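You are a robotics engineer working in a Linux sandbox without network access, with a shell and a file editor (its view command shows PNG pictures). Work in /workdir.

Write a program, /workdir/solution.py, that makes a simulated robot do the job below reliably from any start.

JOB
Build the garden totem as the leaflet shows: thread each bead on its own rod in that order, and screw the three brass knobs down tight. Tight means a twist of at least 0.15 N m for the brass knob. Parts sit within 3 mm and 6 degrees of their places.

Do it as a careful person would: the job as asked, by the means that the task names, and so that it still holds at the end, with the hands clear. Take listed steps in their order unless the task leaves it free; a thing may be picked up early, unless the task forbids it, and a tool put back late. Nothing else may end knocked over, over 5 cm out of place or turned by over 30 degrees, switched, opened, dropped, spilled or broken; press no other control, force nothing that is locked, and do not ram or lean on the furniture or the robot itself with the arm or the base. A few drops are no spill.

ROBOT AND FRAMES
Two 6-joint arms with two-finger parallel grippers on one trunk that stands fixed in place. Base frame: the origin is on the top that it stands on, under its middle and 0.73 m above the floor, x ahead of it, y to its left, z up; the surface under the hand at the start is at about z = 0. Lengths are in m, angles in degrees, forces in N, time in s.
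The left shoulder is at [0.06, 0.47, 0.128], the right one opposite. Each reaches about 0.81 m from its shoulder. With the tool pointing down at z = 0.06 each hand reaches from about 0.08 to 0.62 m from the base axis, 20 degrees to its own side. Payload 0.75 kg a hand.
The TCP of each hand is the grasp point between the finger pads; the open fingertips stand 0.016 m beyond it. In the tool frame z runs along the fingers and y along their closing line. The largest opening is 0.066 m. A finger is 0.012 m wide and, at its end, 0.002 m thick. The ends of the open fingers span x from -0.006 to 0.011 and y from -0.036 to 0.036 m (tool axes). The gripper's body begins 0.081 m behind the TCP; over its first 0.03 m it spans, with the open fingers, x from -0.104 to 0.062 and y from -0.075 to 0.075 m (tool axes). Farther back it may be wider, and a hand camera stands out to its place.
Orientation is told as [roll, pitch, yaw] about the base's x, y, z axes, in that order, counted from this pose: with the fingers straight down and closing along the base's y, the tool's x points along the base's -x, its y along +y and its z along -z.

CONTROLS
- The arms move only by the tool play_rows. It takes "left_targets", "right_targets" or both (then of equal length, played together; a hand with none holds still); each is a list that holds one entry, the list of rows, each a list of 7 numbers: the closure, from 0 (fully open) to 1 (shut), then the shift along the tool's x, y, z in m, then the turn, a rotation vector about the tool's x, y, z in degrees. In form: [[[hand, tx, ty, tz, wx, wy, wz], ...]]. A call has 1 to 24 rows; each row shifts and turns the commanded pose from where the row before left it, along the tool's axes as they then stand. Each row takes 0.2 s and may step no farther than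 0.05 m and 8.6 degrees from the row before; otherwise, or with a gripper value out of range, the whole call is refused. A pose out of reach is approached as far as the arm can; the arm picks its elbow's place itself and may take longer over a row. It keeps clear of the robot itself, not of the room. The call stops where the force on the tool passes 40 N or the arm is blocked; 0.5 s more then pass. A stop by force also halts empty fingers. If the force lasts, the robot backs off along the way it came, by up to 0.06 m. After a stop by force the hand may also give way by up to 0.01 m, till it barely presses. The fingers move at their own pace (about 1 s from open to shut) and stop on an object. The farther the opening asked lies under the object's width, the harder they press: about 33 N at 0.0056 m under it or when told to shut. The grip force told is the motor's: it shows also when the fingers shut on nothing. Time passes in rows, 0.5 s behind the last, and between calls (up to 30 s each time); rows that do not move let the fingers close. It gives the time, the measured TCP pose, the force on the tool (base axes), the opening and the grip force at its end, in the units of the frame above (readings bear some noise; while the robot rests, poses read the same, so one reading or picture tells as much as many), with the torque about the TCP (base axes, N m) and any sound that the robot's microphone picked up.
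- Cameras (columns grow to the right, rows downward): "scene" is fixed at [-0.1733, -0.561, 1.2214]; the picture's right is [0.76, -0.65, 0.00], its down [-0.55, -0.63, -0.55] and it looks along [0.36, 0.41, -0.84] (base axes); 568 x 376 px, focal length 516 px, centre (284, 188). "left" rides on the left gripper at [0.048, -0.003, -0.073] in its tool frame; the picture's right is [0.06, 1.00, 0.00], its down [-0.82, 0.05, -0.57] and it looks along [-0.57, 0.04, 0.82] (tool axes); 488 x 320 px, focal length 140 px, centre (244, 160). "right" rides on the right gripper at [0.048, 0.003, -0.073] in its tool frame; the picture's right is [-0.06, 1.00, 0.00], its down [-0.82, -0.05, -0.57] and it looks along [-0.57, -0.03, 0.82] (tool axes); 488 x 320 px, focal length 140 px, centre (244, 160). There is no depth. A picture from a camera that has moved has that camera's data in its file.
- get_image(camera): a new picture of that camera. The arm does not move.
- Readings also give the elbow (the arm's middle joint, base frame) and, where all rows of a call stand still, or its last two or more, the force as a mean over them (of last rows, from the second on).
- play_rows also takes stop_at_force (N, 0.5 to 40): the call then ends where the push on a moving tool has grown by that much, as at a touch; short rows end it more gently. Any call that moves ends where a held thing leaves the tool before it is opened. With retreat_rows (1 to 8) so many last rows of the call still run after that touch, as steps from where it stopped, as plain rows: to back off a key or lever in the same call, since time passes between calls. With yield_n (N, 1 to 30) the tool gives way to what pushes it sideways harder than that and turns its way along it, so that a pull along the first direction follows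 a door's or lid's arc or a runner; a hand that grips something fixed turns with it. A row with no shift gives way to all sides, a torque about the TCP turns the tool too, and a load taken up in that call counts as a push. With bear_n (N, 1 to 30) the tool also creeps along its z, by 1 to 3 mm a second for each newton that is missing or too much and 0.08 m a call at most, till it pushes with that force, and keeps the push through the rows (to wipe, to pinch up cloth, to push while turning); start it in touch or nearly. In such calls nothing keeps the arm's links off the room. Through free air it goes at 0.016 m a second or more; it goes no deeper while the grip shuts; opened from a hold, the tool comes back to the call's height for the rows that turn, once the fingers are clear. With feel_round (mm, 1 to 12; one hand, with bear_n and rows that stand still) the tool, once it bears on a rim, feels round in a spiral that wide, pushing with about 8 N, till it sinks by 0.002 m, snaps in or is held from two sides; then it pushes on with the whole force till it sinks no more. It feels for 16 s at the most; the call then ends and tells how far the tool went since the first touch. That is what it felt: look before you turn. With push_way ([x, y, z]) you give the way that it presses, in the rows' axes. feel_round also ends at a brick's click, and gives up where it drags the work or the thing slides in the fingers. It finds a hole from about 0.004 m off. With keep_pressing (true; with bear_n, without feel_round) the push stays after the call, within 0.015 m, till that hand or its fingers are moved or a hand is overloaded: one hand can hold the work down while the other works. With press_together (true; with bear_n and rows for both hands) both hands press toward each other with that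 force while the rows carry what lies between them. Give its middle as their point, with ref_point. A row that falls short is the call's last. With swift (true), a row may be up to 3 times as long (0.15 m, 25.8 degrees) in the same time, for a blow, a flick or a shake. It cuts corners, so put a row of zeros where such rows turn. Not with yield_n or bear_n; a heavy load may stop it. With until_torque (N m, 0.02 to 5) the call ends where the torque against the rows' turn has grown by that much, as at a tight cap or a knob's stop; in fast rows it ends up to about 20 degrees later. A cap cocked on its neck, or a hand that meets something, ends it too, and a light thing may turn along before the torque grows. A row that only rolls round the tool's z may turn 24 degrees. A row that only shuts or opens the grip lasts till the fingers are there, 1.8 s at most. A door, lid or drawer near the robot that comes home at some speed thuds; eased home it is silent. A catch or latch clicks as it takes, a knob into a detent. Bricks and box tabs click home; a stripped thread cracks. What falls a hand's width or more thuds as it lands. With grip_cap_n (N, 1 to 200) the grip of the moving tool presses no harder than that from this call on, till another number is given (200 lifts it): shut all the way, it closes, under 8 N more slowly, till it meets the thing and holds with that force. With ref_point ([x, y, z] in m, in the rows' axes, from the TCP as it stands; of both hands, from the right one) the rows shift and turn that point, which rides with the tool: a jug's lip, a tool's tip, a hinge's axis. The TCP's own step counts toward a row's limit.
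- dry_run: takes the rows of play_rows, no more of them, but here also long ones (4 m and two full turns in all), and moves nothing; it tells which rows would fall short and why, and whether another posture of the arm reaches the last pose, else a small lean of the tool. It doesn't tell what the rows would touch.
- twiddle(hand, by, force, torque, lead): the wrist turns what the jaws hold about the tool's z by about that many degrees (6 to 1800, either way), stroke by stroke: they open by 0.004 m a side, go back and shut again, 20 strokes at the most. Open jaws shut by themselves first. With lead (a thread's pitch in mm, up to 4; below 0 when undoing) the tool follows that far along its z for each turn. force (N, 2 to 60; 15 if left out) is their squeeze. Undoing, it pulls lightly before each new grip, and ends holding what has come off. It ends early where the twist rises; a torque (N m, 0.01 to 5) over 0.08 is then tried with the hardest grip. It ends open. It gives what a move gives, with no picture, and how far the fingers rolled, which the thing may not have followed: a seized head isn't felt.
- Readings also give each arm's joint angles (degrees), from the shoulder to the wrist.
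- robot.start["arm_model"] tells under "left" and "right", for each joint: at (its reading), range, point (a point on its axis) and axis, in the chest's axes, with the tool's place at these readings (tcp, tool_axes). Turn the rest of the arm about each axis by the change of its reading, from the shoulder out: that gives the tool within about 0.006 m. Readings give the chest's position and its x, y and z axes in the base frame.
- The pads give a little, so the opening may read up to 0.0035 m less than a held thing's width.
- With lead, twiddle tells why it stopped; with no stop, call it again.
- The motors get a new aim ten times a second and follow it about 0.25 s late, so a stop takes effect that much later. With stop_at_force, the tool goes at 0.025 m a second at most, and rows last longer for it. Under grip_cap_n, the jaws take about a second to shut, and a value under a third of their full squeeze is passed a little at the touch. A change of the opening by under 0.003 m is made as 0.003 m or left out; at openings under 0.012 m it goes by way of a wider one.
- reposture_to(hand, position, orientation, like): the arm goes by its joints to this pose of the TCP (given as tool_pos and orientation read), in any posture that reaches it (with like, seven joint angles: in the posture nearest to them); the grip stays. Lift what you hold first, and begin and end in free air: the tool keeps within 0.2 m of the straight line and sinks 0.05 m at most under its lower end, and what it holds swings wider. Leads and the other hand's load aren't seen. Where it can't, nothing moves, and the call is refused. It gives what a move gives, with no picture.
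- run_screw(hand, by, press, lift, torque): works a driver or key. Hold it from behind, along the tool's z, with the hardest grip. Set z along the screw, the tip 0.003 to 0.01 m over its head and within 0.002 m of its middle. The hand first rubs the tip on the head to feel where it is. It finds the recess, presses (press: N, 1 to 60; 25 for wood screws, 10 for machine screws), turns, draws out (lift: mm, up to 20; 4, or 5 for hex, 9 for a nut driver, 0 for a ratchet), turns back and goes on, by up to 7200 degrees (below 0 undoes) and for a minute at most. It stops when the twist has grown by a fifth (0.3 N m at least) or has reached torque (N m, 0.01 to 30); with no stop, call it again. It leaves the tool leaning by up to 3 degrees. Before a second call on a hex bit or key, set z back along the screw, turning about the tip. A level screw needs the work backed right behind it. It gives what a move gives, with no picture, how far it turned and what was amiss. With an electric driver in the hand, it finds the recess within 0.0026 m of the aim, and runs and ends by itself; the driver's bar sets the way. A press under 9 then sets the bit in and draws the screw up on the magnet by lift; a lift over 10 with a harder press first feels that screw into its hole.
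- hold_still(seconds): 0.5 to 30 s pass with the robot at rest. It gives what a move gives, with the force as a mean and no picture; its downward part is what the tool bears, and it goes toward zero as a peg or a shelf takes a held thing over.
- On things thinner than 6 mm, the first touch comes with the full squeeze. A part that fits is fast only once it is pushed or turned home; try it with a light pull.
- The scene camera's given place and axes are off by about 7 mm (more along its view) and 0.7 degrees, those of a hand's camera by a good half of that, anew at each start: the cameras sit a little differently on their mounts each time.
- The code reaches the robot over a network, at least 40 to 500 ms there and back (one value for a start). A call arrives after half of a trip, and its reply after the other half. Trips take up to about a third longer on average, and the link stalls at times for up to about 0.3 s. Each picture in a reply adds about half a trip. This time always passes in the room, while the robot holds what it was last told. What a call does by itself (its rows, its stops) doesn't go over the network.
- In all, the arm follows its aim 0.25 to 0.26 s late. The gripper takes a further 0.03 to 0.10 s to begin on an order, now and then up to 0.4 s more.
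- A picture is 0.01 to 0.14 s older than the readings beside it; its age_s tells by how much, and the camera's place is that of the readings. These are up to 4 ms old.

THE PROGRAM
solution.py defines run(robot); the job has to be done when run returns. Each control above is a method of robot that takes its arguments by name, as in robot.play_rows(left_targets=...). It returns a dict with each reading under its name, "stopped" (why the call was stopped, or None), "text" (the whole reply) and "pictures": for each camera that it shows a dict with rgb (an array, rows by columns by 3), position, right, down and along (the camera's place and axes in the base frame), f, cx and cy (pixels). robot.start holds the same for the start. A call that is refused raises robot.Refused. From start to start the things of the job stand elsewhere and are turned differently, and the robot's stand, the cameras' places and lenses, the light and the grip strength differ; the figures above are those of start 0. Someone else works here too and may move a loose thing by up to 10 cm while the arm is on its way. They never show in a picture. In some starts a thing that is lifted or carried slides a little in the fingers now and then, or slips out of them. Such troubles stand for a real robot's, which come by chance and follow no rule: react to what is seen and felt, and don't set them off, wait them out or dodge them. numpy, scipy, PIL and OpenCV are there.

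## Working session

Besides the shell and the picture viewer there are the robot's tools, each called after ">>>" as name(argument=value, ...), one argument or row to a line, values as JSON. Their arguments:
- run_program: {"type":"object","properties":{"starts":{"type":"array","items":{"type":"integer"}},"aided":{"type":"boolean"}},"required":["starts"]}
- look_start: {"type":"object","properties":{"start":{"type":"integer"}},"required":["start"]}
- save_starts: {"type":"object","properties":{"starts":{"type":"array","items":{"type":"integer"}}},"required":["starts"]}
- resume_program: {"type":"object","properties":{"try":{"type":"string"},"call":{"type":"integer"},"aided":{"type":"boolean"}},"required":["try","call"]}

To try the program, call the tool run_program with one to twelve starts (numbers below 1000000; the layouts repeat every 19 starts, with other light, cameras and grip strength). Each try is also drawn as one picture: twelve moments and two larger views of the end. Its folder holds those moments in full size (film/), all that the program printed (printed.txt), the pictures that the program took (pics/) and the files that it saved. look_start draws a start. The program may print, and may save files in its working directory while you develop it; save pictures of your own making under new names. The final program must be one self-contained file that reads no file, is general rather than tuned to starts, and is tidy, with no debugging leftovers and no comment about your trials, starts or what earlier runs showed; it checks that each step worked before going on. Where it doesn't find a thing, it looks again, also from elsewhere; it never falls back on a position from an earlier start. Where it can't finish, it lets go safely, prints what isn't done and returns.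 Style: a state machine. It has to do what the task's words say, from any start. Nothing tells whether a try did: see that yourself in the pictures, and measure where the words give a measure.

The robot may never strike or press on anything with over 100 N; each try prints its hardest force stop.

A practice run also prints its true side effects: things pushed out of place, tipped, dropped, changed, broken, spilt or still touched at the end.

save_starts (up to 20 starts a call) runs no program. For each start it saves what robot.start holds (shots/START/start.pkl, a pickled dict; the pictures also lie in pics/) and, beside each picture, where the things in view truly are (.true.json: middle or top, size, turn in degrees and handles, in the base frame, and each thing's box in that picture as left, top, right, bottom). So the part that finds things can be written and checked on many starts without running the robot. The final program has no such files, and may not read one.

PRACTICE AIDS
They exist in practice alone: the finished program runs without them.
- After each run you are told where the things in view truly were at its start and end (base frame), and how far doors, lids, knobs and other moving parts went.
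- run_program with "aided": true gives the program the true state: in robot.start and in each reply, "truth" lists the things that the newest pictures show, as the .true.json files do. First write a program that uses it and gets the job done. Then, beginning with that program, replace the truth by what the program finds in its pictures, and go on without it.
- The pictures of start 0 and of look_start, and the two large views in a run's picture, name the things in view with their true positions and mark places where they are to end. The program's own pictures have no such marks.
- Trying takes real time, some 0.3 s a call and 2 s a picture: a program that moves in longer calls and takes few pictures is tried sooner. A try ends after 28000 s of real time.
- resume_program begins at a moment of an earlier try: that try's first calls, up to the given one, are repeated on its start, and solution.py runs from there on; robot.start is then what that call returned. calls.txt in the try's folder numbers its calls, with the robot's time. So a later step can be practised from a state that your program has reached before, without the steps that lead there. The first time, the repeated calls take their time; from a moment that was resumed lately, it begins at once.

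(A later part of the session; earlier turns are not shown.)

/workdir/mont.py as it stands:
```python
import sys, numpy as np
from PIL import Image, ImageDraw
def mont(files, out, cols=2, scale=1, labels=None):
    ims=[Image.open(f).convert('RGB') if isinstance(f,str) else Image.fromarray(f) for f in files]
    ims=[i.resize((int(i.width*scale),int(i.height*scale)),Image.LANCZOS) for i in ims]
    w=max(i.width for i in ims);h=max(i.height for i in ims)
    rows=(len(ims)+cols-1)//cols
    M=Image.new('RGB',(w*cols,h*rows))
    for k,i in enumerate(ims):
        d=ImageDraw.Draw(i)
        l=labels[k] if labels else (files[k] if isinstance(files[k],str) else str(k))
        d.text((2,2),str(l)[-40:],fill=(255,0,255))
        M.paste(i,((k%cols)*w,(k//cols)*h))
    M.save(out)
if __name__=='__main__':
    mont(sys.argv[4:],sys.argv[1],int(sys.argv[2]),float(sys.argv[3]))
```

View /workdir/v/a.png

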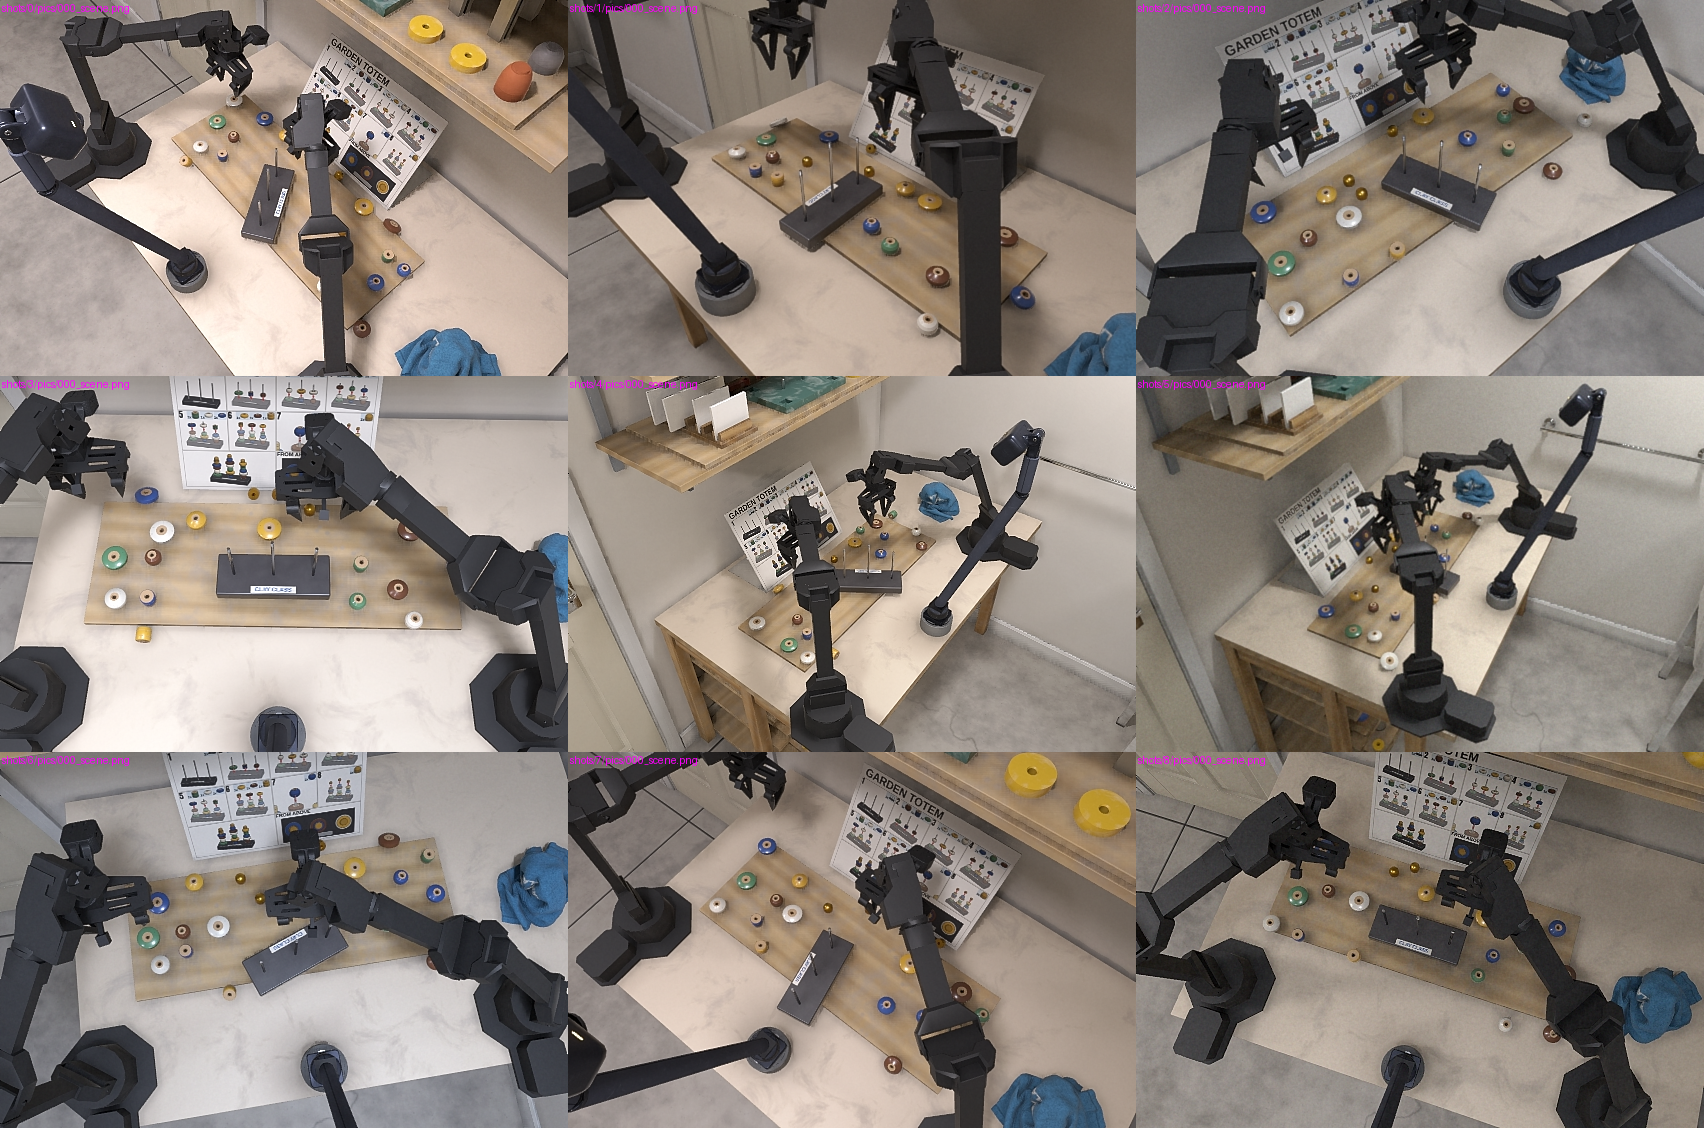

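View /workdir/v/b.png

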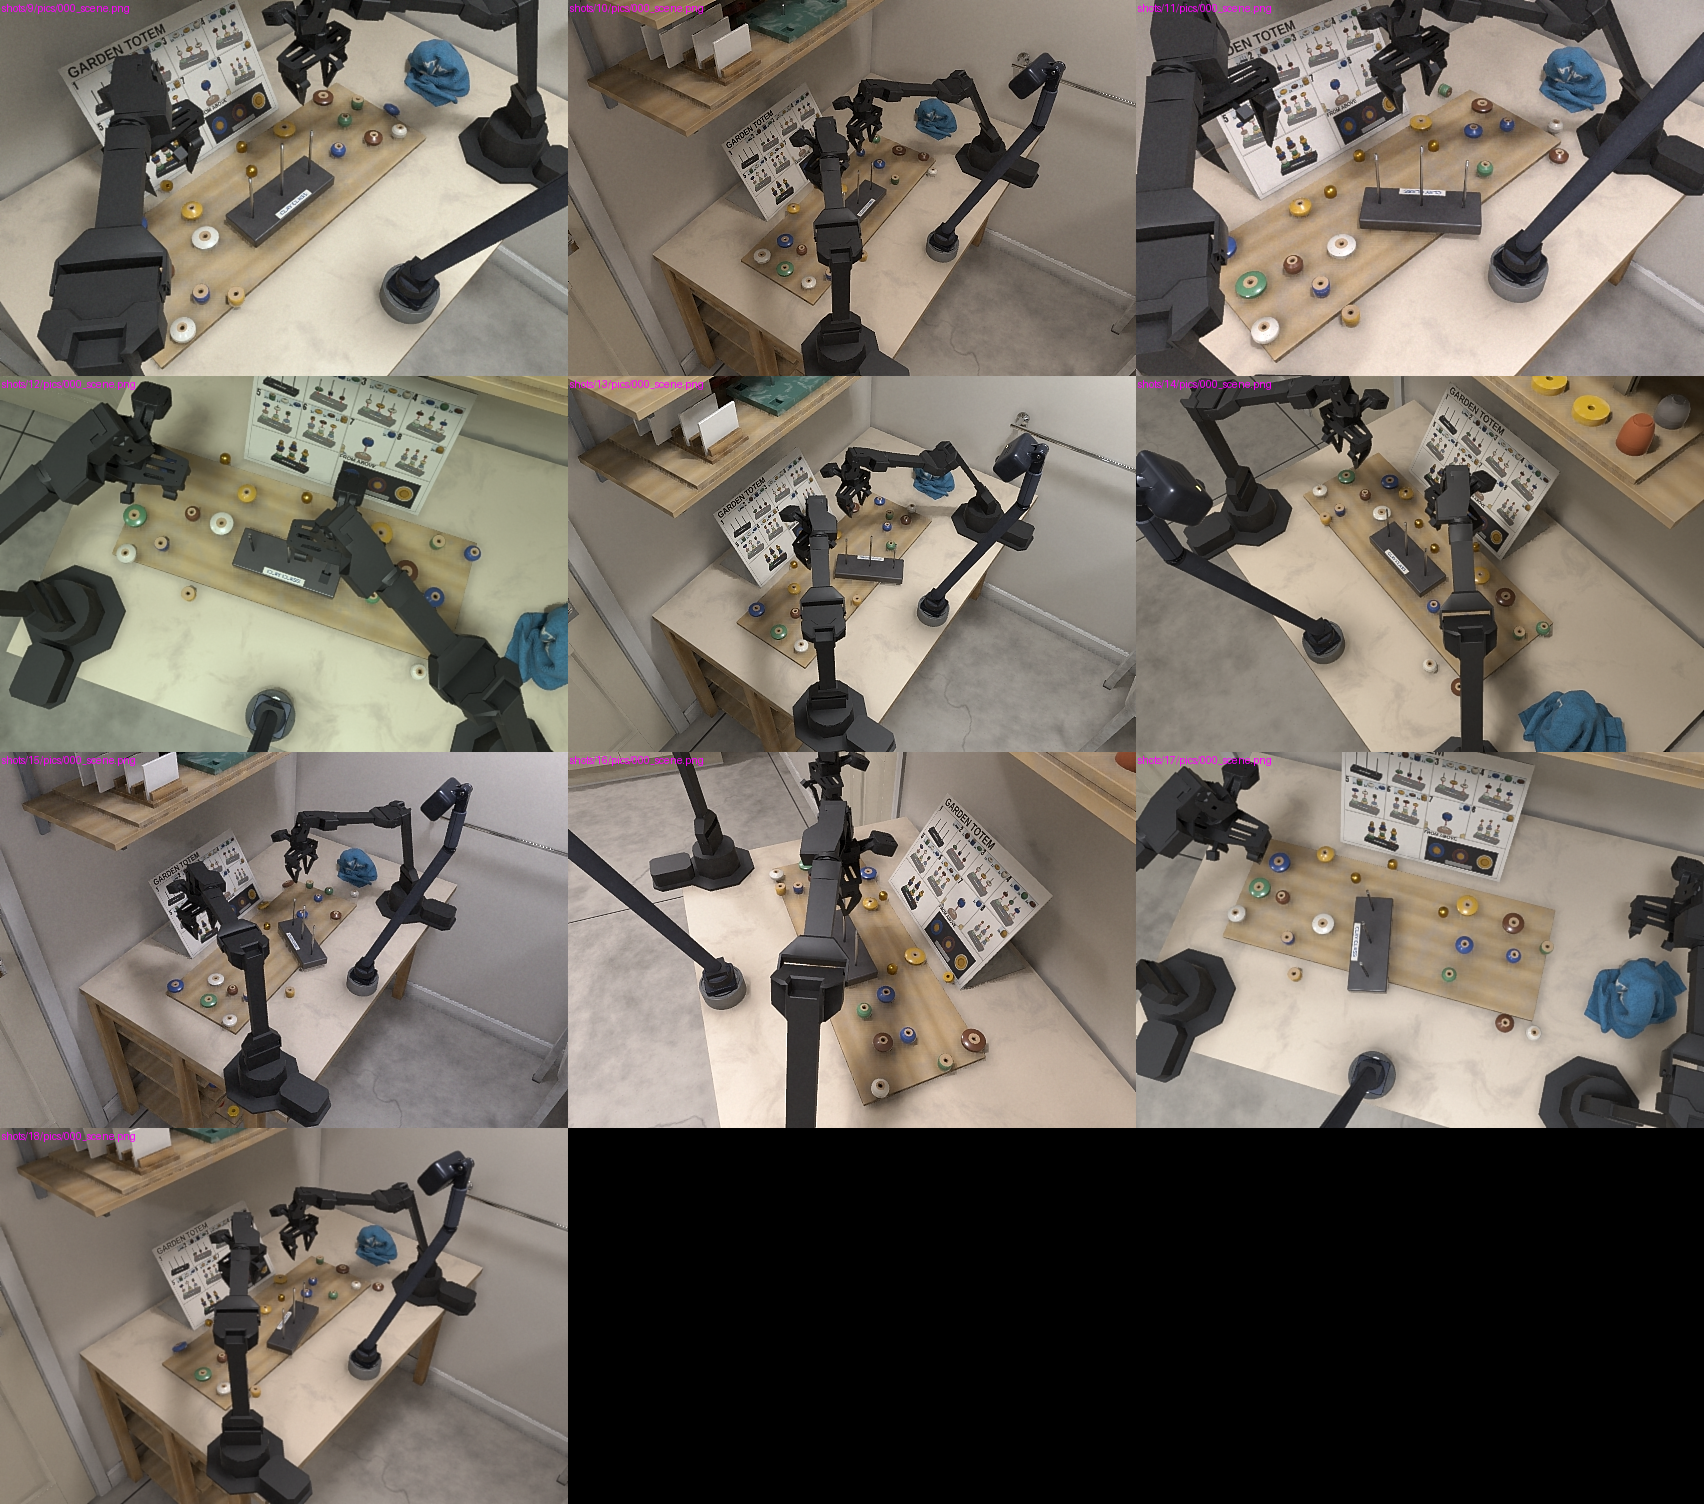

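View /workdir/v/c.png

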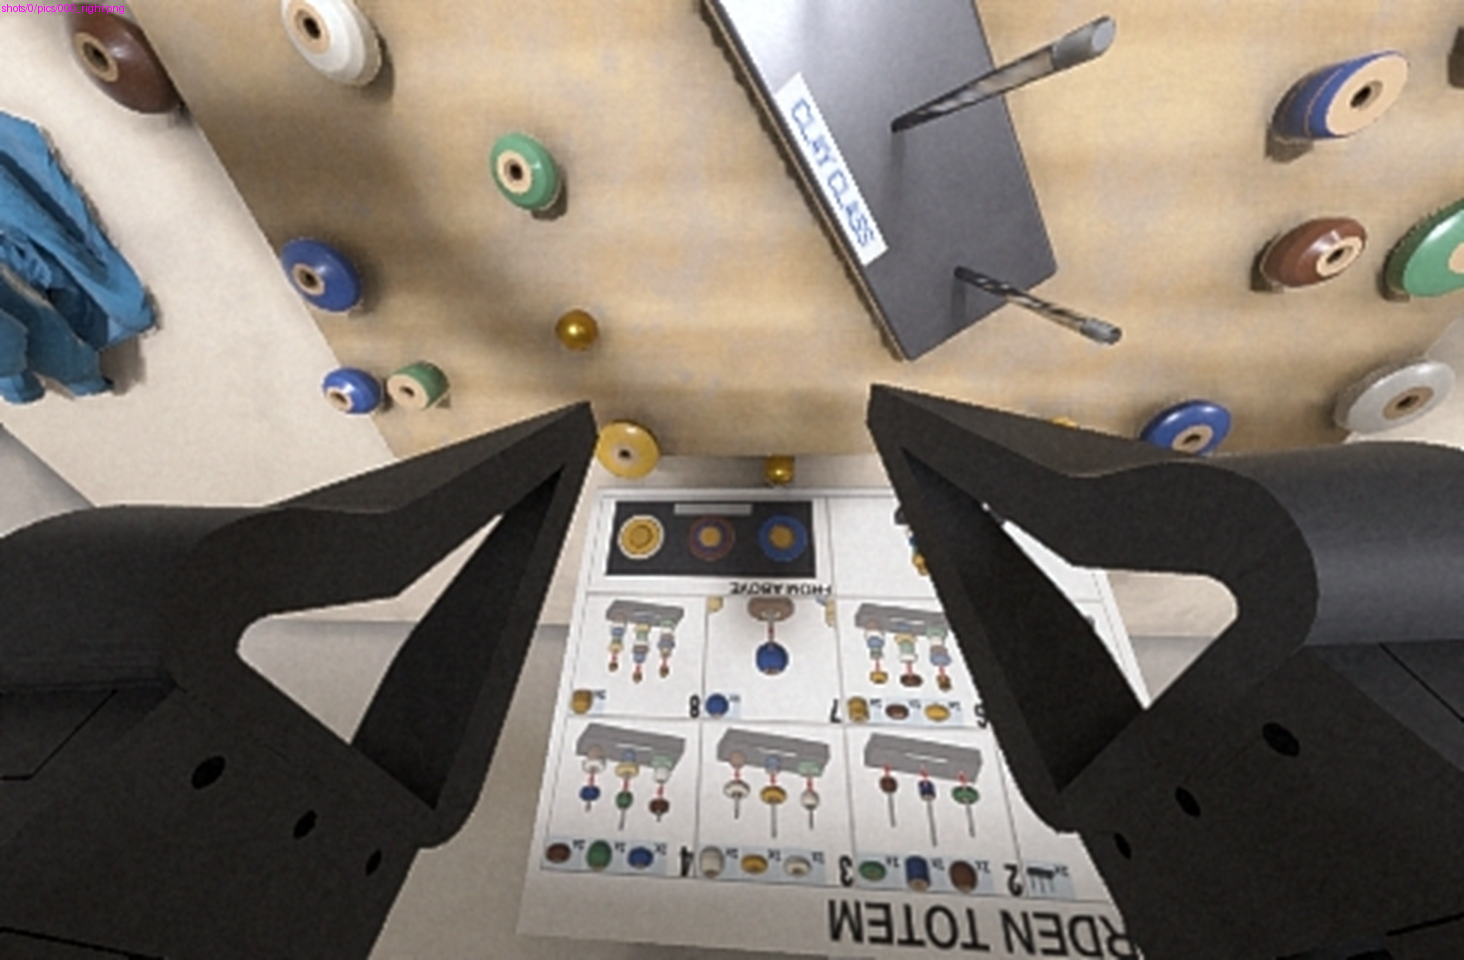

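```bash
cd /workdir; python3 - <<'E'
import json,pickle
for s in range(19):
    th={}
    L=[]
    for c in ['scene','right','left']:
        t=json.load(open(f'shots/{s}/pics/000_{c}.true.json'))['things']
        L.append(len(t))
    d=pickle.load(open(f'shots/{s}/start.pkl','rb'))
    print('START',s,L,d['left_tool_pos'],d['left_orientation'],d['right_tool_pos'],d['right_orientation'],d['chest position'],d['arm_model']['left']['point'][0],d['arm_model']['right']['point'][0],[ (p['f'],p['rgb'].shape) for p in d['pictures'].values()])
    print('   ',' | '.join(f"{x['name'][:3]} {x['centre'][0]:.3f} {x['centre'][1]:.3f} {x['centre'][2]:.3f}"+(f" T{x['tilt']}" if x['tilt'] else '')+(f" Y{x['yaw']}" if 'base' in x['name'] else '') for x in t))
E
```

```text
START 0 [16, 16, 16] [0.3399, 0.2442, 0.2688] [0.3, 0.3, -0.2] [0.3515, -0.0459, 0.2352] [-0.7, 0.4, 0.1] [-0.0001, 0.0001, 0.128] [0.06, 0.47, -0.048] [0.06, -0.47, -0.048] [(516.5, (376, 568, 3)), (140.0, (320, 488, 3)), (140.0, (320, 488, 3))]
    tot 0.285 0.023 0.101 Y35.0 | dis 0.350 0.349 0.021 | rou 0.237 -0.252 0.026 | tap 0.237 -0.386 0.012 | dis 0.469 0.267 0.021 | bar 0.193 0.289 0.018 T28 | bar 0.284 0.233 0.025 | dis 0.478 -0.151 0.021 | rou 0.295 -0.173 0.026 | tap 0.255 0.302 0.024 | dis 0.496 -0.241 0.018 T33 | rou 0.421 -0.350 0.026 | rou 0.350 0.267 0.026 | dis 0.442 0.386 0.021 | tap 0.343 -0.327 0.024 | bar 0.418 -0.297 0.025
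START 1 [16, 16, 16] [0.3054, 0.18, 0.286] [0.4, 0.3, -0.1] [0.3438, -0.0848, 0.235] [-0.7, 0.5, 0.0] [-0.0001, -0.0001, 0.1279] [0.06, 0.47, -0.048] [0.06, -0.47, -0.048] [(470.5, (376, 568, 3)), (140.0, (320, 488, 3)), (140.0, (320, 488, 3))]
    tot 0.280 0.020 0.100 T1 Y-177.0 | dis 0.350 0.349 0.021 | rou 0.193 -0.301 0.014 | tap 0.282 -0.254 0.024 | dis 0.473 0.241 0.021 | bar 0.260 0.185 0.025 | bar 0.245 0.250 0.025 | dis 0.442 -0.114 0.021 | rou 0.277 -0.144 0.026 | tap 0.260 0.349 0.024 | dis 0.461 -0.285 0.021 | rou 0.294 -0.079 0.026 | rou 0.306 0.264 0.026 | dis 0.431 0.402 0.018 T32 | tap 0.354 -0.386 0.013 T13 | bar 0.350 -0.319 0.025
START 2 [16, 16, 16] [0.3642, 0.269, 0.2372] [0.4, 0.4, -0.1] [0.3502, -0.0541, 0.2345] [-0.7, 0.5, 0.1] [-0.0001, 0.0001, 0.1281] [0.06, 0.47, -0.048] [0.06, -0.47, -0.048] [(480.9, (376, 568, 3)), (140.0, (320, 488, 3)), (140.0, (320, 488, 3))]
    tot 0.276 -0.006 0.100 T1 Y-156.0 | dis 0.338 0.336 0.021 | rou 0.223 -0.418 0.014 T180 | tap 0.168 -0.246 0.012 | dis 0.465 0.307 0.021 | bar 0.218 0.147 0.025 | bar 0.227 0.249 0.025 | dis 0.470 -0.121 0.021 | rou 0.345 -0.267 0.026 | tap 0.237 0.371 0.024 | dis 0.346 -0.336 0.021 | rou 0.412 -0.330 0.026 | rou 0.350 0.267 0.026 | dis 0.344 0.176 0.021 | tap 0.350 -0.155 0.024 | bar 0.269 -0.206 0.025
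START 3 [16, 16, 16] [0.3866, 0.3157, 0.2365] [0.3, 0.5, 0.0] [0.3475, -0.0678, 0.2341] [-0.7, 0.5, 0.1] [-0.0001, -0.0001, 0.1279] [0.06, 0.47, -0.048] [0.06, -0.47, -0.048] [(513.3, (376, 568, 3)), (140.0, (320, 488, 3)), (140.0, (320, 488, 3))]
    tot 0.310 0.015 0.101 Y-90.0 | dis 0.350 0.349 0.021 | rou 0.222 -0.265 0.026 | tap 0.287 -0.238 0.024 | dis 0.506 0.302 0.015 T22 | bar 0.187 0.270 0.015 T90 | bar 0.260 0.267 0.025 | dis 0.423 0.027 0.021 | rou 0.260 -0.155 0.026 | tap 0.259 0.333 0.024 | dis 0.426 -0.275 0.021 | rou 0.340 -0.361 0.026 | rou 0.350 0.267 0.026 | dis 0.412 0.256 0.021 | tap 0.395 -0.382 0.014 T23 | bar 0.341 -0.165 0.025
START 4 [16, 16, 16] [0.3603, 0.2129, 0.2374] [0.4, 0.4, 0.0] [0.2842, -0.0592, 0.2702] [-0.7, 0.4, 0.1] [0.0, 0.0001, 0.128] [0.06, 0.47, -0.048] [0.06, -0.47, -0.048] [(516.5, (376, 568, 3)), (140.0, (320, 488, 3)), (140.0, (320, 488, 3))]
    tot 0.275 -0.010 0.101 Y35.0 | dis 0.305 0.356 0.021 | rou 0.290 -0.345 0.026 | tap 0.230 -0.287 0.024 | dis 0.339 0.188 0.021 | bar 0.181 0.296 0.015 T90 | bar 0.287 0.293 0.025 | dis 0.440 -0.155 0.021 | rou 0.465 -0.223 0.026 | tap 0.228 0.359 0.024 | dis 0.444 -0.298 0.021 | rou 0.371 -0.249 0.026 | rou 0.350 0.267 0.026 | dis 0.445 0.352 0.021 | tap 0.325 -0.159 0.024 | bar 0.429 -0.394 0.015 T90
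START 5 [16, 16, 16] [0.2917, 0.2013, 0.2724] [0.4, 0.3, 0.0] [0.2893, -0.0229, 0.235] [-0.7, 0.4, 0.1] [0.0, -0.0001, 0.128] [0.06, 0.47, -0.048] [0.06, -0.47, -0.048] [(516.5, (376, 568, 3)), (140.0, (320, 488, 3)), (140.0, (320, 488, 3))]
    tot 0.269 0.019 0.100 T1 Y175.0 | dis 0.350 0.349 0.021 | rou 0.214 -0.357 0.026 | tap 0.276 -0.390 0.012 | dis 0.472 0.314 0.021 | bar 0.193 0.111 0.018 T27 | bar 0.266 0.237 0.025 | dis 0.460 -0.126 0.021 | rou 0.292 -0.216 0.026 | tap 0.282 0.339 0.024 | dis 0.440 -0.237 0.021 | rou 0.350 -0.237 0.026 | rou 0.344 0.238 0.026 | dis 0.200 0.399 0.016 T27 | tap 0.245 -0.090 0.024 | bar 0.426 -0.331 0.025
START 6 [16, 16, 16] [0.2948, 0.2974, 0.3514] [0.3, 0.3, 0.0] [0.2902, -0.0093, 0.2344] [-0.8, 0.4, 0.1] [0.0001, -0.0001, 0.1281] [0.06, 0.47, -0.048] [0.06, -0.47, -0.048] [(452.1, (376, 568, 3)), (140.0, (320, 488, 3)), (140.0, (320, 488, 3))]
    tot 0.254 0.020 0.101 Y110.0 | dis 0.350 0.349 0.021 | rou 0.267 -0.393 0.014 | tap 0.190 -0.297 0.013 T15 | dis 0.430 0.318 0.021 | bar 0.195 0.181 0.018 T31 | bar 0.303 0.265 0.025 | dis 0.440 -0.155 0.021 | rou 0.291 -0.202 0.026 | tap 0.282 0.327 0.024 | dis 0.498 -0.252 0.017 T30 | rou 0.398 -0.257 0.026 | rou 0.350 0.267 0.026 | dis 0.350 0.185 0.021 | tap 0.346 -0.330 0.024 | bar 0.440 -0.332 0.025
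START 7 [16, 16, 16] [0.4222, 0.3497, 0.2369] [0.1, 0.5, -0.1] [0.3478, -0.0689, 0.2349] [-0.7, 0.5, 0.1] [0.0, -0.0, 0.128] [0.06, 0.47, -0.048] [0.06, -0.47, -0.048] [(431.5, (376, 568, 3)), (140.0, (320, 488, 3)), (140.0, (320, 488, 3))]
    tot 0.204 0.024 0.100 T1 Y-170.0 | dis 0.300 0.349 0.021 | rou 0.242 -0.358 0.026 | tap 0.149 -0.247 0.018 T42 | dis 0.418 0.380 0.021 | bar 0.180 0.185 0.025 | bar 0.228 0.244 0.025 | dis 0.374 -0.138 0.021 | rou 0.370 -0.348 0.026 | tap 0.198 0.356 0.024 | dis 0.390 -0.279 0.021 | rou 0.282 -0.240 0.026 | rou 0.303 0.242 0.026 | dis 0.300 0.185 0.021 | tap 0.251 -0.154 0.024 | bar 0.300 -0.319 0.025
START 8 [16, 16, 16] [0.3166, 0.2739, 0.2907] [0.4, 0.4, 0.0] [0.3527, -0.0404, 0.2362] [-0.2, 0.1, 0.1] [0.0, -0.0, 0.1279] [0.06, 0.47, -0.048] [0.06, -0.47, -0.048] [(425.2, (376, 568, 3)), (140.0, (320, 488, 3)), (140.0, (320, 488, 3))]
    tot 0.310 0.065 0.101 Y-90.0 | dis 0.314 0.388 0.021 | rou 0.169 -0.202 0.014 | tap 0.183 -0.315 0.012 | dis 0.456 0.370 0.021 | bar 0.212 0.198 0.025 | bar 0.218 0.347 0.025 | dis 0.410 -0.083 0.021 | rou 0.260 -0.105 0.026 | tap 0.226 0.423 0.024 | dis 0.327 -0.309 0.021 | rou 0.318 -0.126 0.026 | rou 0.350 0.317 0.026 | dis 0.350 0.235 0.021 | tap 0.436 -0.261 0.024 | bar 0.364 -0.195 0.025
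START 9 [16, 16, 16] [0.3554, 0.2218, 0.2356] [0.5, 0.5, 0.0] [0.3398, -0.0992, 0.2345] [-0.6, 0.5, 0.1] [-0.0001, 0.0001, 0.128] [0.06, 0.47, -0.048] [0.06, -0.47, -0.048] [(490.1, (376, 568, 3)), (140.0, (320, 488, 3)), (140.0, (320, 488, 3))]
    tot 0.310 0.015 0.101 Y-90.0 | dis 0.327 0.378 0.021 | rou 0.260 -0.319 0.026 | tap 0.290 -0.262 0.024 | dis 0.472 0.267 0.021 | bar 0.213 0.226 0.025 | bar 0.260 0.267 0.025 | dis 0.455 -0.138 0.021 | rou 0.373 -0.258 0.026 | tap 0.231 0.331 0.024 | dis 0.467 -0.286 0.021 | rou 0.320 -0.173 0.026 | rou 0.343 0.285 0.026 | dis 0.350 0.185 0.021 | tap 0.323 -0.377 0.017 T40 | bar 0.392 -0.328 0.025
START 10 [16, 16, 16] [0.2876, 0.2076, 0.3087] [0.4, 0.3, 0.0] [0.3476, -0.0682, 0.234] [-0.7, 0.5, 0.1] [-0.0, -0.0, 0.128] [0.06, 0.47, -0.048] [0.06, -0.47, -0.048] [(516.5, (376, 568, 3)), (140.0, (320, 488, 3)), (140.0, (320, 488, 3))]
    tot 0.310 0.015 0.101 Y-90.0 | dis 0.350 0.349 0.021 | rou 0.188 -0.293 0.014 | tap 0.251 -0.339 0.024 | dis 0.419 0.264 0.021 | bar 0.188 0.170 0.013 | bar 0.224 0.290 0.025 | dis 0.410 -0.023 0.021 | rou 0.449 -0.320 0.026 | tap 0.260 0.349 0.024 | dis 0.345 -0.320 0.021 | rou 0.455 -0.222 0.026 | rou 0.350 0.267 0.026 | dis 0.439 0.351 0.021 | tap 0.364 -0.210 0.024 | bar 0.274 -0.170 0.025
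START 11 [16, 16, 16] [0.2926, 0.2986, 0.3024] [0.3, 0.5, -0.1] [0.289, -0.026, 0.2358] [-0.6, 0.4, 0.1] [0.0002, -0.0002, 0.1278] [0.06, 0.47, -0.048] [0.06, -0.47, -0.048] [(514.5, (376, 568, 3)), (140.0, (320, 488, 3)), (140.0, (320, 488, 3))]
    tot 0.217 0.024 0.101 Y42.0 | dis 0.300 0.349 0.021 | rou 0.199 -0.393 0.014 | tap 0.134 -0.316 0.012 | dis 0.407 0.346 0.021 | bar 0.138 0.262 0.013 | bar 0.210 0.267 0.025 | dis 0.419 -0.170 0.021 | rou 0.210 -0.155 0.026 | tap 0.207 0.379 0.024 | dis 0.365 -0.324 0.021 | rou 0.272 -0.304 0.026 | rou 0.281 0.275 0.026 | dis 0.259 0.186 0.021 | tap 0.313 -0.234 0.024 | bar 0.477 -0.311 0.015 T90
START 12 [16, 16, 16] [0.2965, 0.2965, 0.3188] [0.4, 0.2, 0.0] [0.2894, -0.0151, 0.2341] [-0.7, 0.3, 0.1] [-0.0, 0.0, 0.128] [0.06, 0.47, -0.048] [0.06, -0.47, -0.048] [(492.4, (376, 568, 3)), (140.0, (320, 488, 3)), (140.0, (320, 488, 3))]
    tot 0.310 0.065 0.101 Y-90.0 | dis 0.306 0.425 0.021 | rou 0.179 -0.263 0.014 | tap 0.241 -0.338 0.012 | dis 0.438 0.389 0.021 | bar 0.180 0.249 0.013 | bar 0.263 0.342 0.025 | dis 0.440 -0.105 0.021 | rou 0.299 -0.126 0.026 | tap 0.219 0.408 0.024 | dis 0.374 -0.181 0.021 | rou 0.458 -0.306 0.026 | rou 0.350 0.303 0.026 | dis 0.350 0.235 0.021 | tap 0.339 -0.252 0.024 | bar 0.458 -0.228 0.025
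START 13 [16, 16, 16] [0.2794, 0.2183, 0.2973] [0.4, 0.4, 0.0] [0.3496, -0.0575, 0.2345] [-0.7, 0.5, 0.2] [-0.0001, 0.0001, 0.1279] [0.06, 0.47, -0.048] [0.06, -0.47, -0.048] [(516.5, (376, 568, 3)), (140.0, (320, 488, 3)), (140.0, (320, 488, 3))]
    tot 0.260 -0.023 0.100 T1 Y29.0 | dis 0.350 0.349 0.021 | rou 0.298 -0.362 0.026 | tap 0.285 -0.298 0.024 | dis 0.464 0.325 0.021 | bar 0.220 0.112 0.025 | bar 0.251 0.274 0.025 | dis 0.458 -0.086 0.021 | rou 0.260 -0.155 0.026 | tap 0.260 0.349 0.024 | dis 0.486 -0.241 0.021 | rou 0.321 -0.225 0.026 | rou 0.350 0.267 0.026 | dis 0.350 0.185 0.021 | tap 0.421 -0.328 0.024 | bar 0.348 -0.284 0.025
START 14 [16, 16, 16] [0.2717, 0.2279, 0.3152] [0.4, 0.3, 0.0] [0.3511, -0.0507, 0.2342] [-0.7, 0.4, 0.1] [0.0001, 0.0, 0.128] [0.06, 0.47, -0.048] [0.06, -0.47, -0.048] [(516.5, (376, 568, 3)), (140.0, (320, 488, 3)), (140.0, (320, 488, 3))]
    tot 0.310 0.065 0.101 Y-90.0 | dis 0.349 0.415 0.021 | rou 0.169 -0.208 0.014 | tap 0.191 -0.294 0.014 T16 | dis 0.440 0.317 0.021 | bar 0.211 0.318 0.025 | bar 0.260 0.317 0.025 | dis 0.432 -0.097 0.021 | rou 0.450 -0.312 0.026 | tap 0.255 0.416 0.024 | dis 0.440 -0.187 0.021 | rou 0.274 -0.094 0.026 | rou 0.350 0.317 0.026 | dis 0.350 0.235 0.021 | tap 0.313 -0.181 0.024 | bar 0.393 -0.284 0.025
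START 15 [16, 16, 16] [0.4015, 0.2784, 0.2371] [0.3, 0.5, 0.0] [0.33, -0.1292, 0.2361] [-0.5, 0.4, 0.1] [-0.0002, -0.0, 0.1277] [0.06, 0.47, -0.048] [0.06, -0.47, -0.048] [(516.5, (376, 568, 3)), (140.0, (320, 488, 3)), (140.0, (320, 488, 3))]
    tot 0.256 -0.040 0.100 T1 Y146.0 | dis 0.350 0.349 0.021 | rou 0.250 -0.416 0.014 T180 | tap 0.237 -0.244 0.024 | dis 0.476 0.361 0.021 | bar 0.168 0.170 0.013 | bar 0.260 0.267 0.025 | dis 0.496 -0.143 0.018 T34 | rou 0.334 -0.360 0.026 | tap 0.247 0.375 0.024 | dis 0.498 -0.318 0.017 T30 | rou 0.344 -0.294 0.026 | rou 0.314 0.276 0.026 | dis 0.389 0.267 0.021 | tap 0.342 -0.176 0.024 | bar 0.420 -0.355 0.025
START 16 [16, 16, 16] [0.3646, 0.3, 0.2362] [0.3, 0.5, 0.0] [0.2886, -0.0281, 0.234] [-0.7, 0.4, 0.1] [-0.0, -0.0, 0.1281] [0.06, 0.47, -0.048] [0.06, -0.47, -0.048] [(400.9, (376, 568, 3)), (140.0, (320, 488, 3)), (140.0, (320, 488, 3))]
    tot 0.310 0.015 0.101 Y-90.0 | dis 0.316 0.366 0.021 | rou 0.250 -0.351 0.026 | tap 0.295 -0.263 0.024 | dis 0.478 0.262 0.021 | bar 0.211 0.279 0.025 | bar 0.260 0.267 0.025 | dis 0.466 -0.076 0.021 | rou 0.286 -0.178 0.026 | tap 0.216 0.349 0.024 | dis 0.480 -0.326 0.021 | rou 0.351 -0.268 0.026 | rou 0.315 0.295 0.026 | dis 0.427 0.352 0.021 | tap 0.350 -0.155 0.024 | bar 0.396 -0.350 0.025
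START 17 [16, 16, 16] [0.3133, 0.3166, 0.3133] [0.3, 0.4, 0.0] [0.396, -0.4697, 0.2051] [-0.1, 0.4, 0.3] [-0.0, 0.0001, 0.1282] [0.06, 0.47, -0.048] [0.06, -0.47, -0.048] [(471.6, (376, 568, 3)), (140.0, (320, 488, 3)), (140.0, (320, 488, 3))]
    tot 0.282 0.090 0.100 T1 Y-167.0 | dis 0.350 0.399 0.021 | rou 0.184 -0.321 0.014 | tap 0.188 -0.254 0.012 | dis 0.428 0.376 0.021 | bar 0.168 0.242 0.013 | bar 0.245 0.284 0.025 | dis 0.440 -0.105 0.021 | rou 0.260 -0.105 0.026 | tap 0.271 0.426 0.024 | dis 0.425 -0.222 0.021 | rou 0.344 -0.239 0.026 | rou 0.340 0.333 0.026 | dis 0.302 0.217 0.021 | tap 0.340 -0.122 0.024 | bar 0.384 -0.309 0.025
START 18 [16, 16, 16] [0.288, 0.2071, 0.3108] [0.4, 0.3, 0.0] [0.3401, -0.0983, 0.2361] [-0.5, 0.3, 0.1] [0.0001, 0.0, 0.1281] [0.06, 0.47, -0.048] [0.06, -0.47, -0.048] [(516.5, (376, 568, 3)), (140.0, (320, 488, 3)), (140.0, (320, 488, 3))]
    tot 0.270 0.015 0.101 Y105.0 | dis 0.350 0.349 0.021 | rou 0.238 -0.302 0.026 | tap 0.180 -0.363 0.012 | dis 0.497 0.314 0.018 T32 | bar 0.187 0.292 0.013 | bar 0.260 0.267 0.025 | dis 0.477 -0.160 0.021 | rou 0.269 -0.205 0.026 | tap 0.260 0.349 0.024 | dis 0.337 -0.360 0.021 | rou 0.373 -0.221 0.026 | rou 0.350 0.267 0.026 | dis 0.350 0.185 0.021 | tap 0.350 -0.155 0.024 | bar 0.435 -0.346 0.025
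```

```bash
cd /workdir; python3 mont.py v/a.png 4 1 shots/{0..11}/pics/000_right.png;  python3 mont.py v/b.png 4 1 shots/{0..11}/pics/000_left.png
```

```text
(no output)
```

View /workdir/v/a.png

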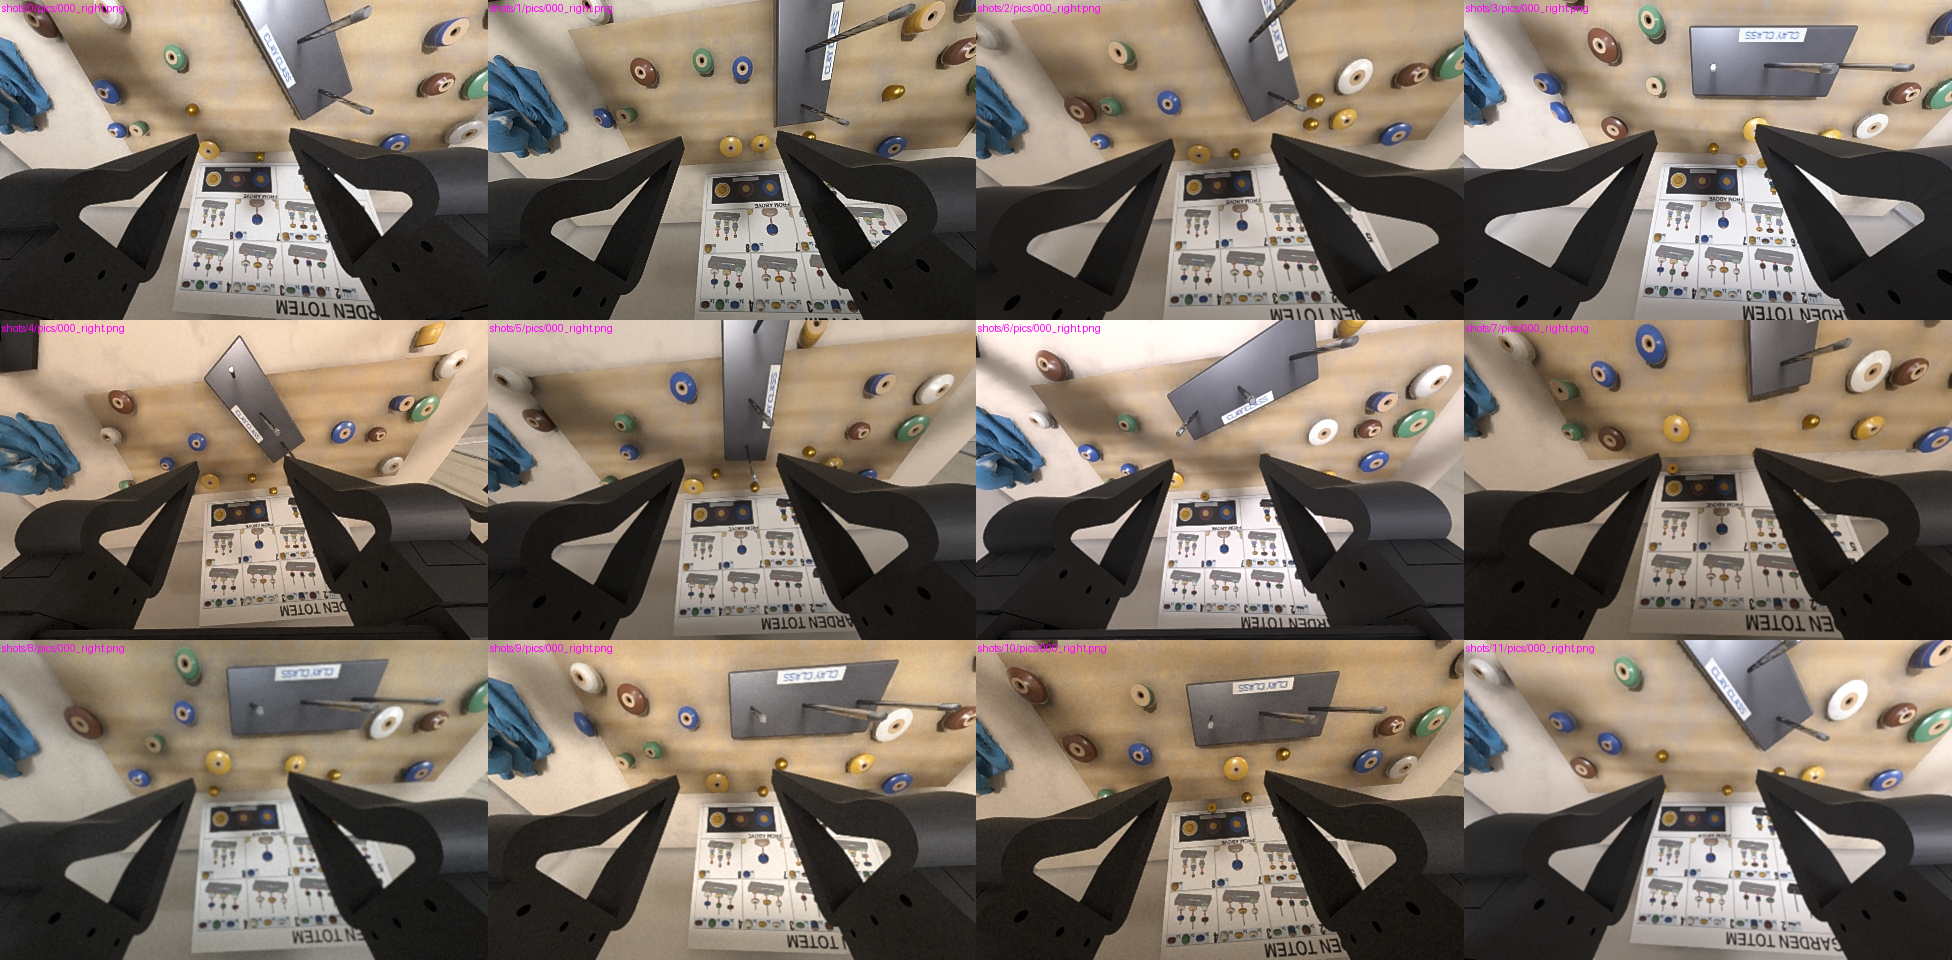

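```bash
cd /workdir; python3 - <<'E'
import json,pickle,numpy as np
from scipy.spatial.transform import Rotation as Ro
np.set_printoptions(precision=3,suppress=True,linewidth=200)
R0=np.diag([-1,1,-1.])
for s in range(19):
    d=pickle.load(open(f'shots/{s}/start.pkl','rb'))
    o=''
    for h in ['left','right']:
        R=Ro.from_euler('xyz',d[h+'_orientation'],degrees=True).as_matrix()@R0
        p=d['pictures'][h]
        o+=f"{h} {R.T@(p['position']-d[h+'_tool_pos'])} r{R.T@p['right']} a{R.T@p['along']} "
    print(s,o,d['pictures']['scene']['position'])
print(np.array(d['arm_model']['right']['tool_axes']), R)
E
```

```text
0 left [ 0.047 -0.004 -0.073] r[ 0.061  0.998 -0.002] a[-0.573  0.036  0.819] right [ 0.048  0.002 -0.073] r[-0.059  0.998 -0.001] a[-0.573 -0.033  0.819]  [-0.173 -0.561  1.221]
1 left [ 0.049 -0.002 -0.073] r[0.061 0.998 0.001] a[-0.575  0.034  0.818] right [ 0.047  0.004 -0.073] r[-0.059  0.998  0.001] a[-0.575 -0.035  0.818]  [-0.236 -0.557  0.68 ]
2 left [ 0.049 -0.003 -0.074] r[0.06  0.998 0.001] a[-0.574  0.034  0.818] right [ 0.049  0.004 -0.073] r[-0.06   0.998  0.002] a[-0.574 -0.036  0.818]  [-0.159  0.396  0.861]
3 left [ 0.047 -0.002 -0.073] r[0.061 0.998 0.   ] a[-0.574  0.035  0.818] right [ 0.047  0.002 -0.073] r[-0.059  0.998 -0.   ] a[-0.575 -0.034  0.818]  [-0.084 -0.011  1.01 ]
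4 left [ 0.045 -0.004 -0.069] r[0.059 0.998 0.   ] a[-0.574  0.034  0.818] right [ 0.049  0.002 -0.073] r[-0.061  0.998 -0.   ] a[-0.575 -0.035  0.817]  [-0.451  1.044  1.248]
5 left [ 0.05  -0.004 -0.072] r[0.061 0.998 0.001] a[-0.574  0.034  0.818] right [ 0.049  0.003 -0.073] r[-0.059  0.998  0.001] a[-0.575 -0.035  0.817]  [-0.291  1.222  1.174]
6 left [ 0.047 -0.004 -0.073] r[0.058 0.998 0.002] a[-0.574  0.032  0.818] right [ 0.049  0.002 -0.073] r[-0.061  0.998  0.001] a[-0.574 -0.035  0.818]  [0.088 0.068 1.048]
7 left [ 0.047 -0.004 -0.074] r[ 0.061  0.998 -0.002] a[-0.573  0.036  0.819] right [ 0.048  0.002 -0.073] r[-0.059  0.998 -0.002] a[-0.574 -0.032  0.818]  [-0.011 -0.242  1.028]
8 left [ 0.047 -0.002 -0.074] r[0.06  0.998 0.   ] a[-0.573  0.034  0.819] right [ 0.047  0.002 -0.073] r[-0.06   0.998  0.   ] a[-0.573 -0.034  0.819]  [ 0.074 -0.015  1.052]
9 left [ 0.046 -0.003 -0.073] r[0.06  0.998 0.   ] a[-0.575  0.035  0.818] right [ 0.048  0.002 -0.073] r[-0.06   0.998 -0.   ] a[-0.574 -0.034  0.818]  [-0.118  0.453  0.827]
10 left [ 0.047 -0.003 -0.073] r[0.061 0.998 0.001] a[-0.575  0.034  0.818] right [ 0.048  0.001 -0.073] r[-0.058  0.998  0.001] a[-0.575 -0.034  0.818]  [-0.328  1.016  1.292]
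11 left [ 0.049 -0.002 -0.073] r[ 0.06   0.998 -0.   ] a[-0.574  0.035  0.818] right [ 0.048  0.004 -0.073] r[-0.059  0.998  0.   ] a[-0.574 -0.034  0.818]  [-0.256  0.496  0.758]
12 left [ 0.049 -0.003 -0.073] r[ 0.061  0.998 -0.   ] a[-0.574  0.035  0.818] right [ 0.047  0.004 -0.073] r[-0.06   0.998  0.   ] a[-0.573 -0.035  0.819]  [ 0.078 -0.009  1.062]
13 left [ 0.049 -0.004 -0.073] r[ 0.062  0.998 -0.001] a[-0.574  0.036  0.818] right [ 0.049  0.003 -0.073] r[-0.059  0.998 -0.   ] a[-0.574 -0.034  0.818]  [-0.349  0.929  1.385]
14 left [ 0.047 -0.002 -0.073] r[0.059 0.998 0.001] a[-0.575  0.033  0.818] right [ 0.047  0.003 -0.073] r[-0.061  0.998 -0.   ] a[-0.574 -0.035  0.818]  [-0.125 -0.549  1.216]
15 left [ 0.049 -0.003 -0.073] r[ 0.061  0.998 -0.001] a[-0.573  0.035  0.819] right [ 0.048  0.004 -0.073] r[-0.06   0.998  0.001] a[-0.573 -0.035  0.819]  [-0.416  1.118  1.21 ]
16 left [ 0.048 -0.004 -0.074] r[ 0.06   0.998 -0.   ] a[-0.574  0.035  0.818] right [ 0.049  0.003 -0.073] r[-0.059  0.998  0.001] a[-0.575 -0.035  0.818]  [ 0.088 -0.605  0.829]
17 left [ 0.047 -0.004 -0.073] r[ 0.062  0.998 -0.002] a[-0.574  0.037  0.818] right [ 0.048  0.002 -0.073] r[-0.057  0.998  0.   ] a[-0.573 -0.033  0.819]  [ 0.002 -0.116  1.08 ]
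18 left [ 0.049 -0.002 -0.073] r[ 0.06   0.998 -0.   ] a[-0.574  0.034  0.818] right [ 0.048  0.004 -0.073] r[-0.061  0.998 -0.   ] a[-0.573 -0.035  0.819]  [-0.52   0.998  1.188]
[[-1.    -0.001  0.006]
 [-0.001  1.    -0.009]
 [-0.006 -0.009 -1.   ]] [[-1.    -0.002 -0.005]
 [-0.002  1.    -0.009]
 [ 0.005 -0.009 -1.   ]]
```

```bash
cd /workdir; cat > solution.py <<'E'
import numpy as np, pickle
from scipy.spatial.transform import Rotation as Ro
np.set_printoptions(precision=4,suppress=True,linewidth=200)
R0=np.diag([-1,1,-1.])
def rot(rpy): return Ro.from_euler('xyz',rpy,degrees=True).as_matrix()@R0
def rpy(R): return Ro.from_matrix(R@R0).as_euler('xyz',degrees=True)
LOG=[]
class Arm:
    def __init__(s,robot,h):
        s.r=robot;s.h=h;s.last=robot.start;s.g=0
        s.p,s.R=s.pose()
    def pose(s):
        return np.array(s.last[s.h+'_tool_pos']),rot(s.last[s.h+'_orientation'])
    def play(s,rows,**k):
        r=s.r.play_rows(**{s.h+'_targets':[[list(map(float,x)) for x in rows]]},**k)
        s.last=r;LOG.append(r)
        p,R=s.pose()
        print('cmd',s.p,rpy(s.R),'got',p,rpy(R),'F',r[s.h+'_wrist_force'],r['time'],r['stopped'],list(r.get('pictures',{})))
        return r
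    def go(s,p,R,step=0.04,ang=7,**k):
        p=np.array(p,float)
        w=Ro.from_matrix(s.R.T@R).as_rotvec(degrees=True)
        n=int(max(1,np.ceil(np.linalg.norm(p-s.p)/step),np.ceil(np.linalg.norm(w)/ang)))
        rows=[];Rk=s.R
        for i in range(n):
            rows.append([s.g,*(Rk.T@(p-s.p)/n),*(w/n)])
            Rk=Rk@Ro.from_rotvec(w/n,degrees=True).as_matrix()
        s.p,s.R=p,R
        for i in range(0,n,24): r=s.play(rows[i:i+24],**k)
        return r
    def pic(s,c=None):
        r=s.r.get_image(camera=c or s.h);LOG.append(r);return r
def run(robot):
    print(robot.start.keys())
    print([ (t['name']) for t in robot.start.get('truth',[])] if isinstance(robot.start.get('truth'),list) else robot.start.get('truth'))
    L=Arm(robot,'left');A=Arm(robot,'right')
    r=L.go([0.25,0.40,0.30],rot([0,0,0]))
    print(r['text'])
    for i in range(3): A.play([[0]*7])
    A.go([0.35,-0.05,0.30],rot([0,0,0]))
    r=A.pic();print(r['text']);print(r.keys())
    A.go([0.40,-0.03,0.30],rot([0,-50,0]))
    A.pic()
    for y,z,x in [(-0.1,0.29,0.56),(0.0,0.29,0.56),(0.1,0.29,0.56),(0.1,0.21,0.53),(0,0.21,0.53),(-0.1,0.21,0.53)]:
        A.go([x,y,z],rot([0,-45,0]),stop_at_force=15)
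        A.pic()
    A.go([0.50,-0.1,0.3],rot([0,-30,0]))
    A.go([0.3,-0.35,0.3],rot([0,0,0]))
    A.pic('scene')
    pickle.dump(LOG,open('log.pkl','wb'))
E
```

```text
(no output)
```

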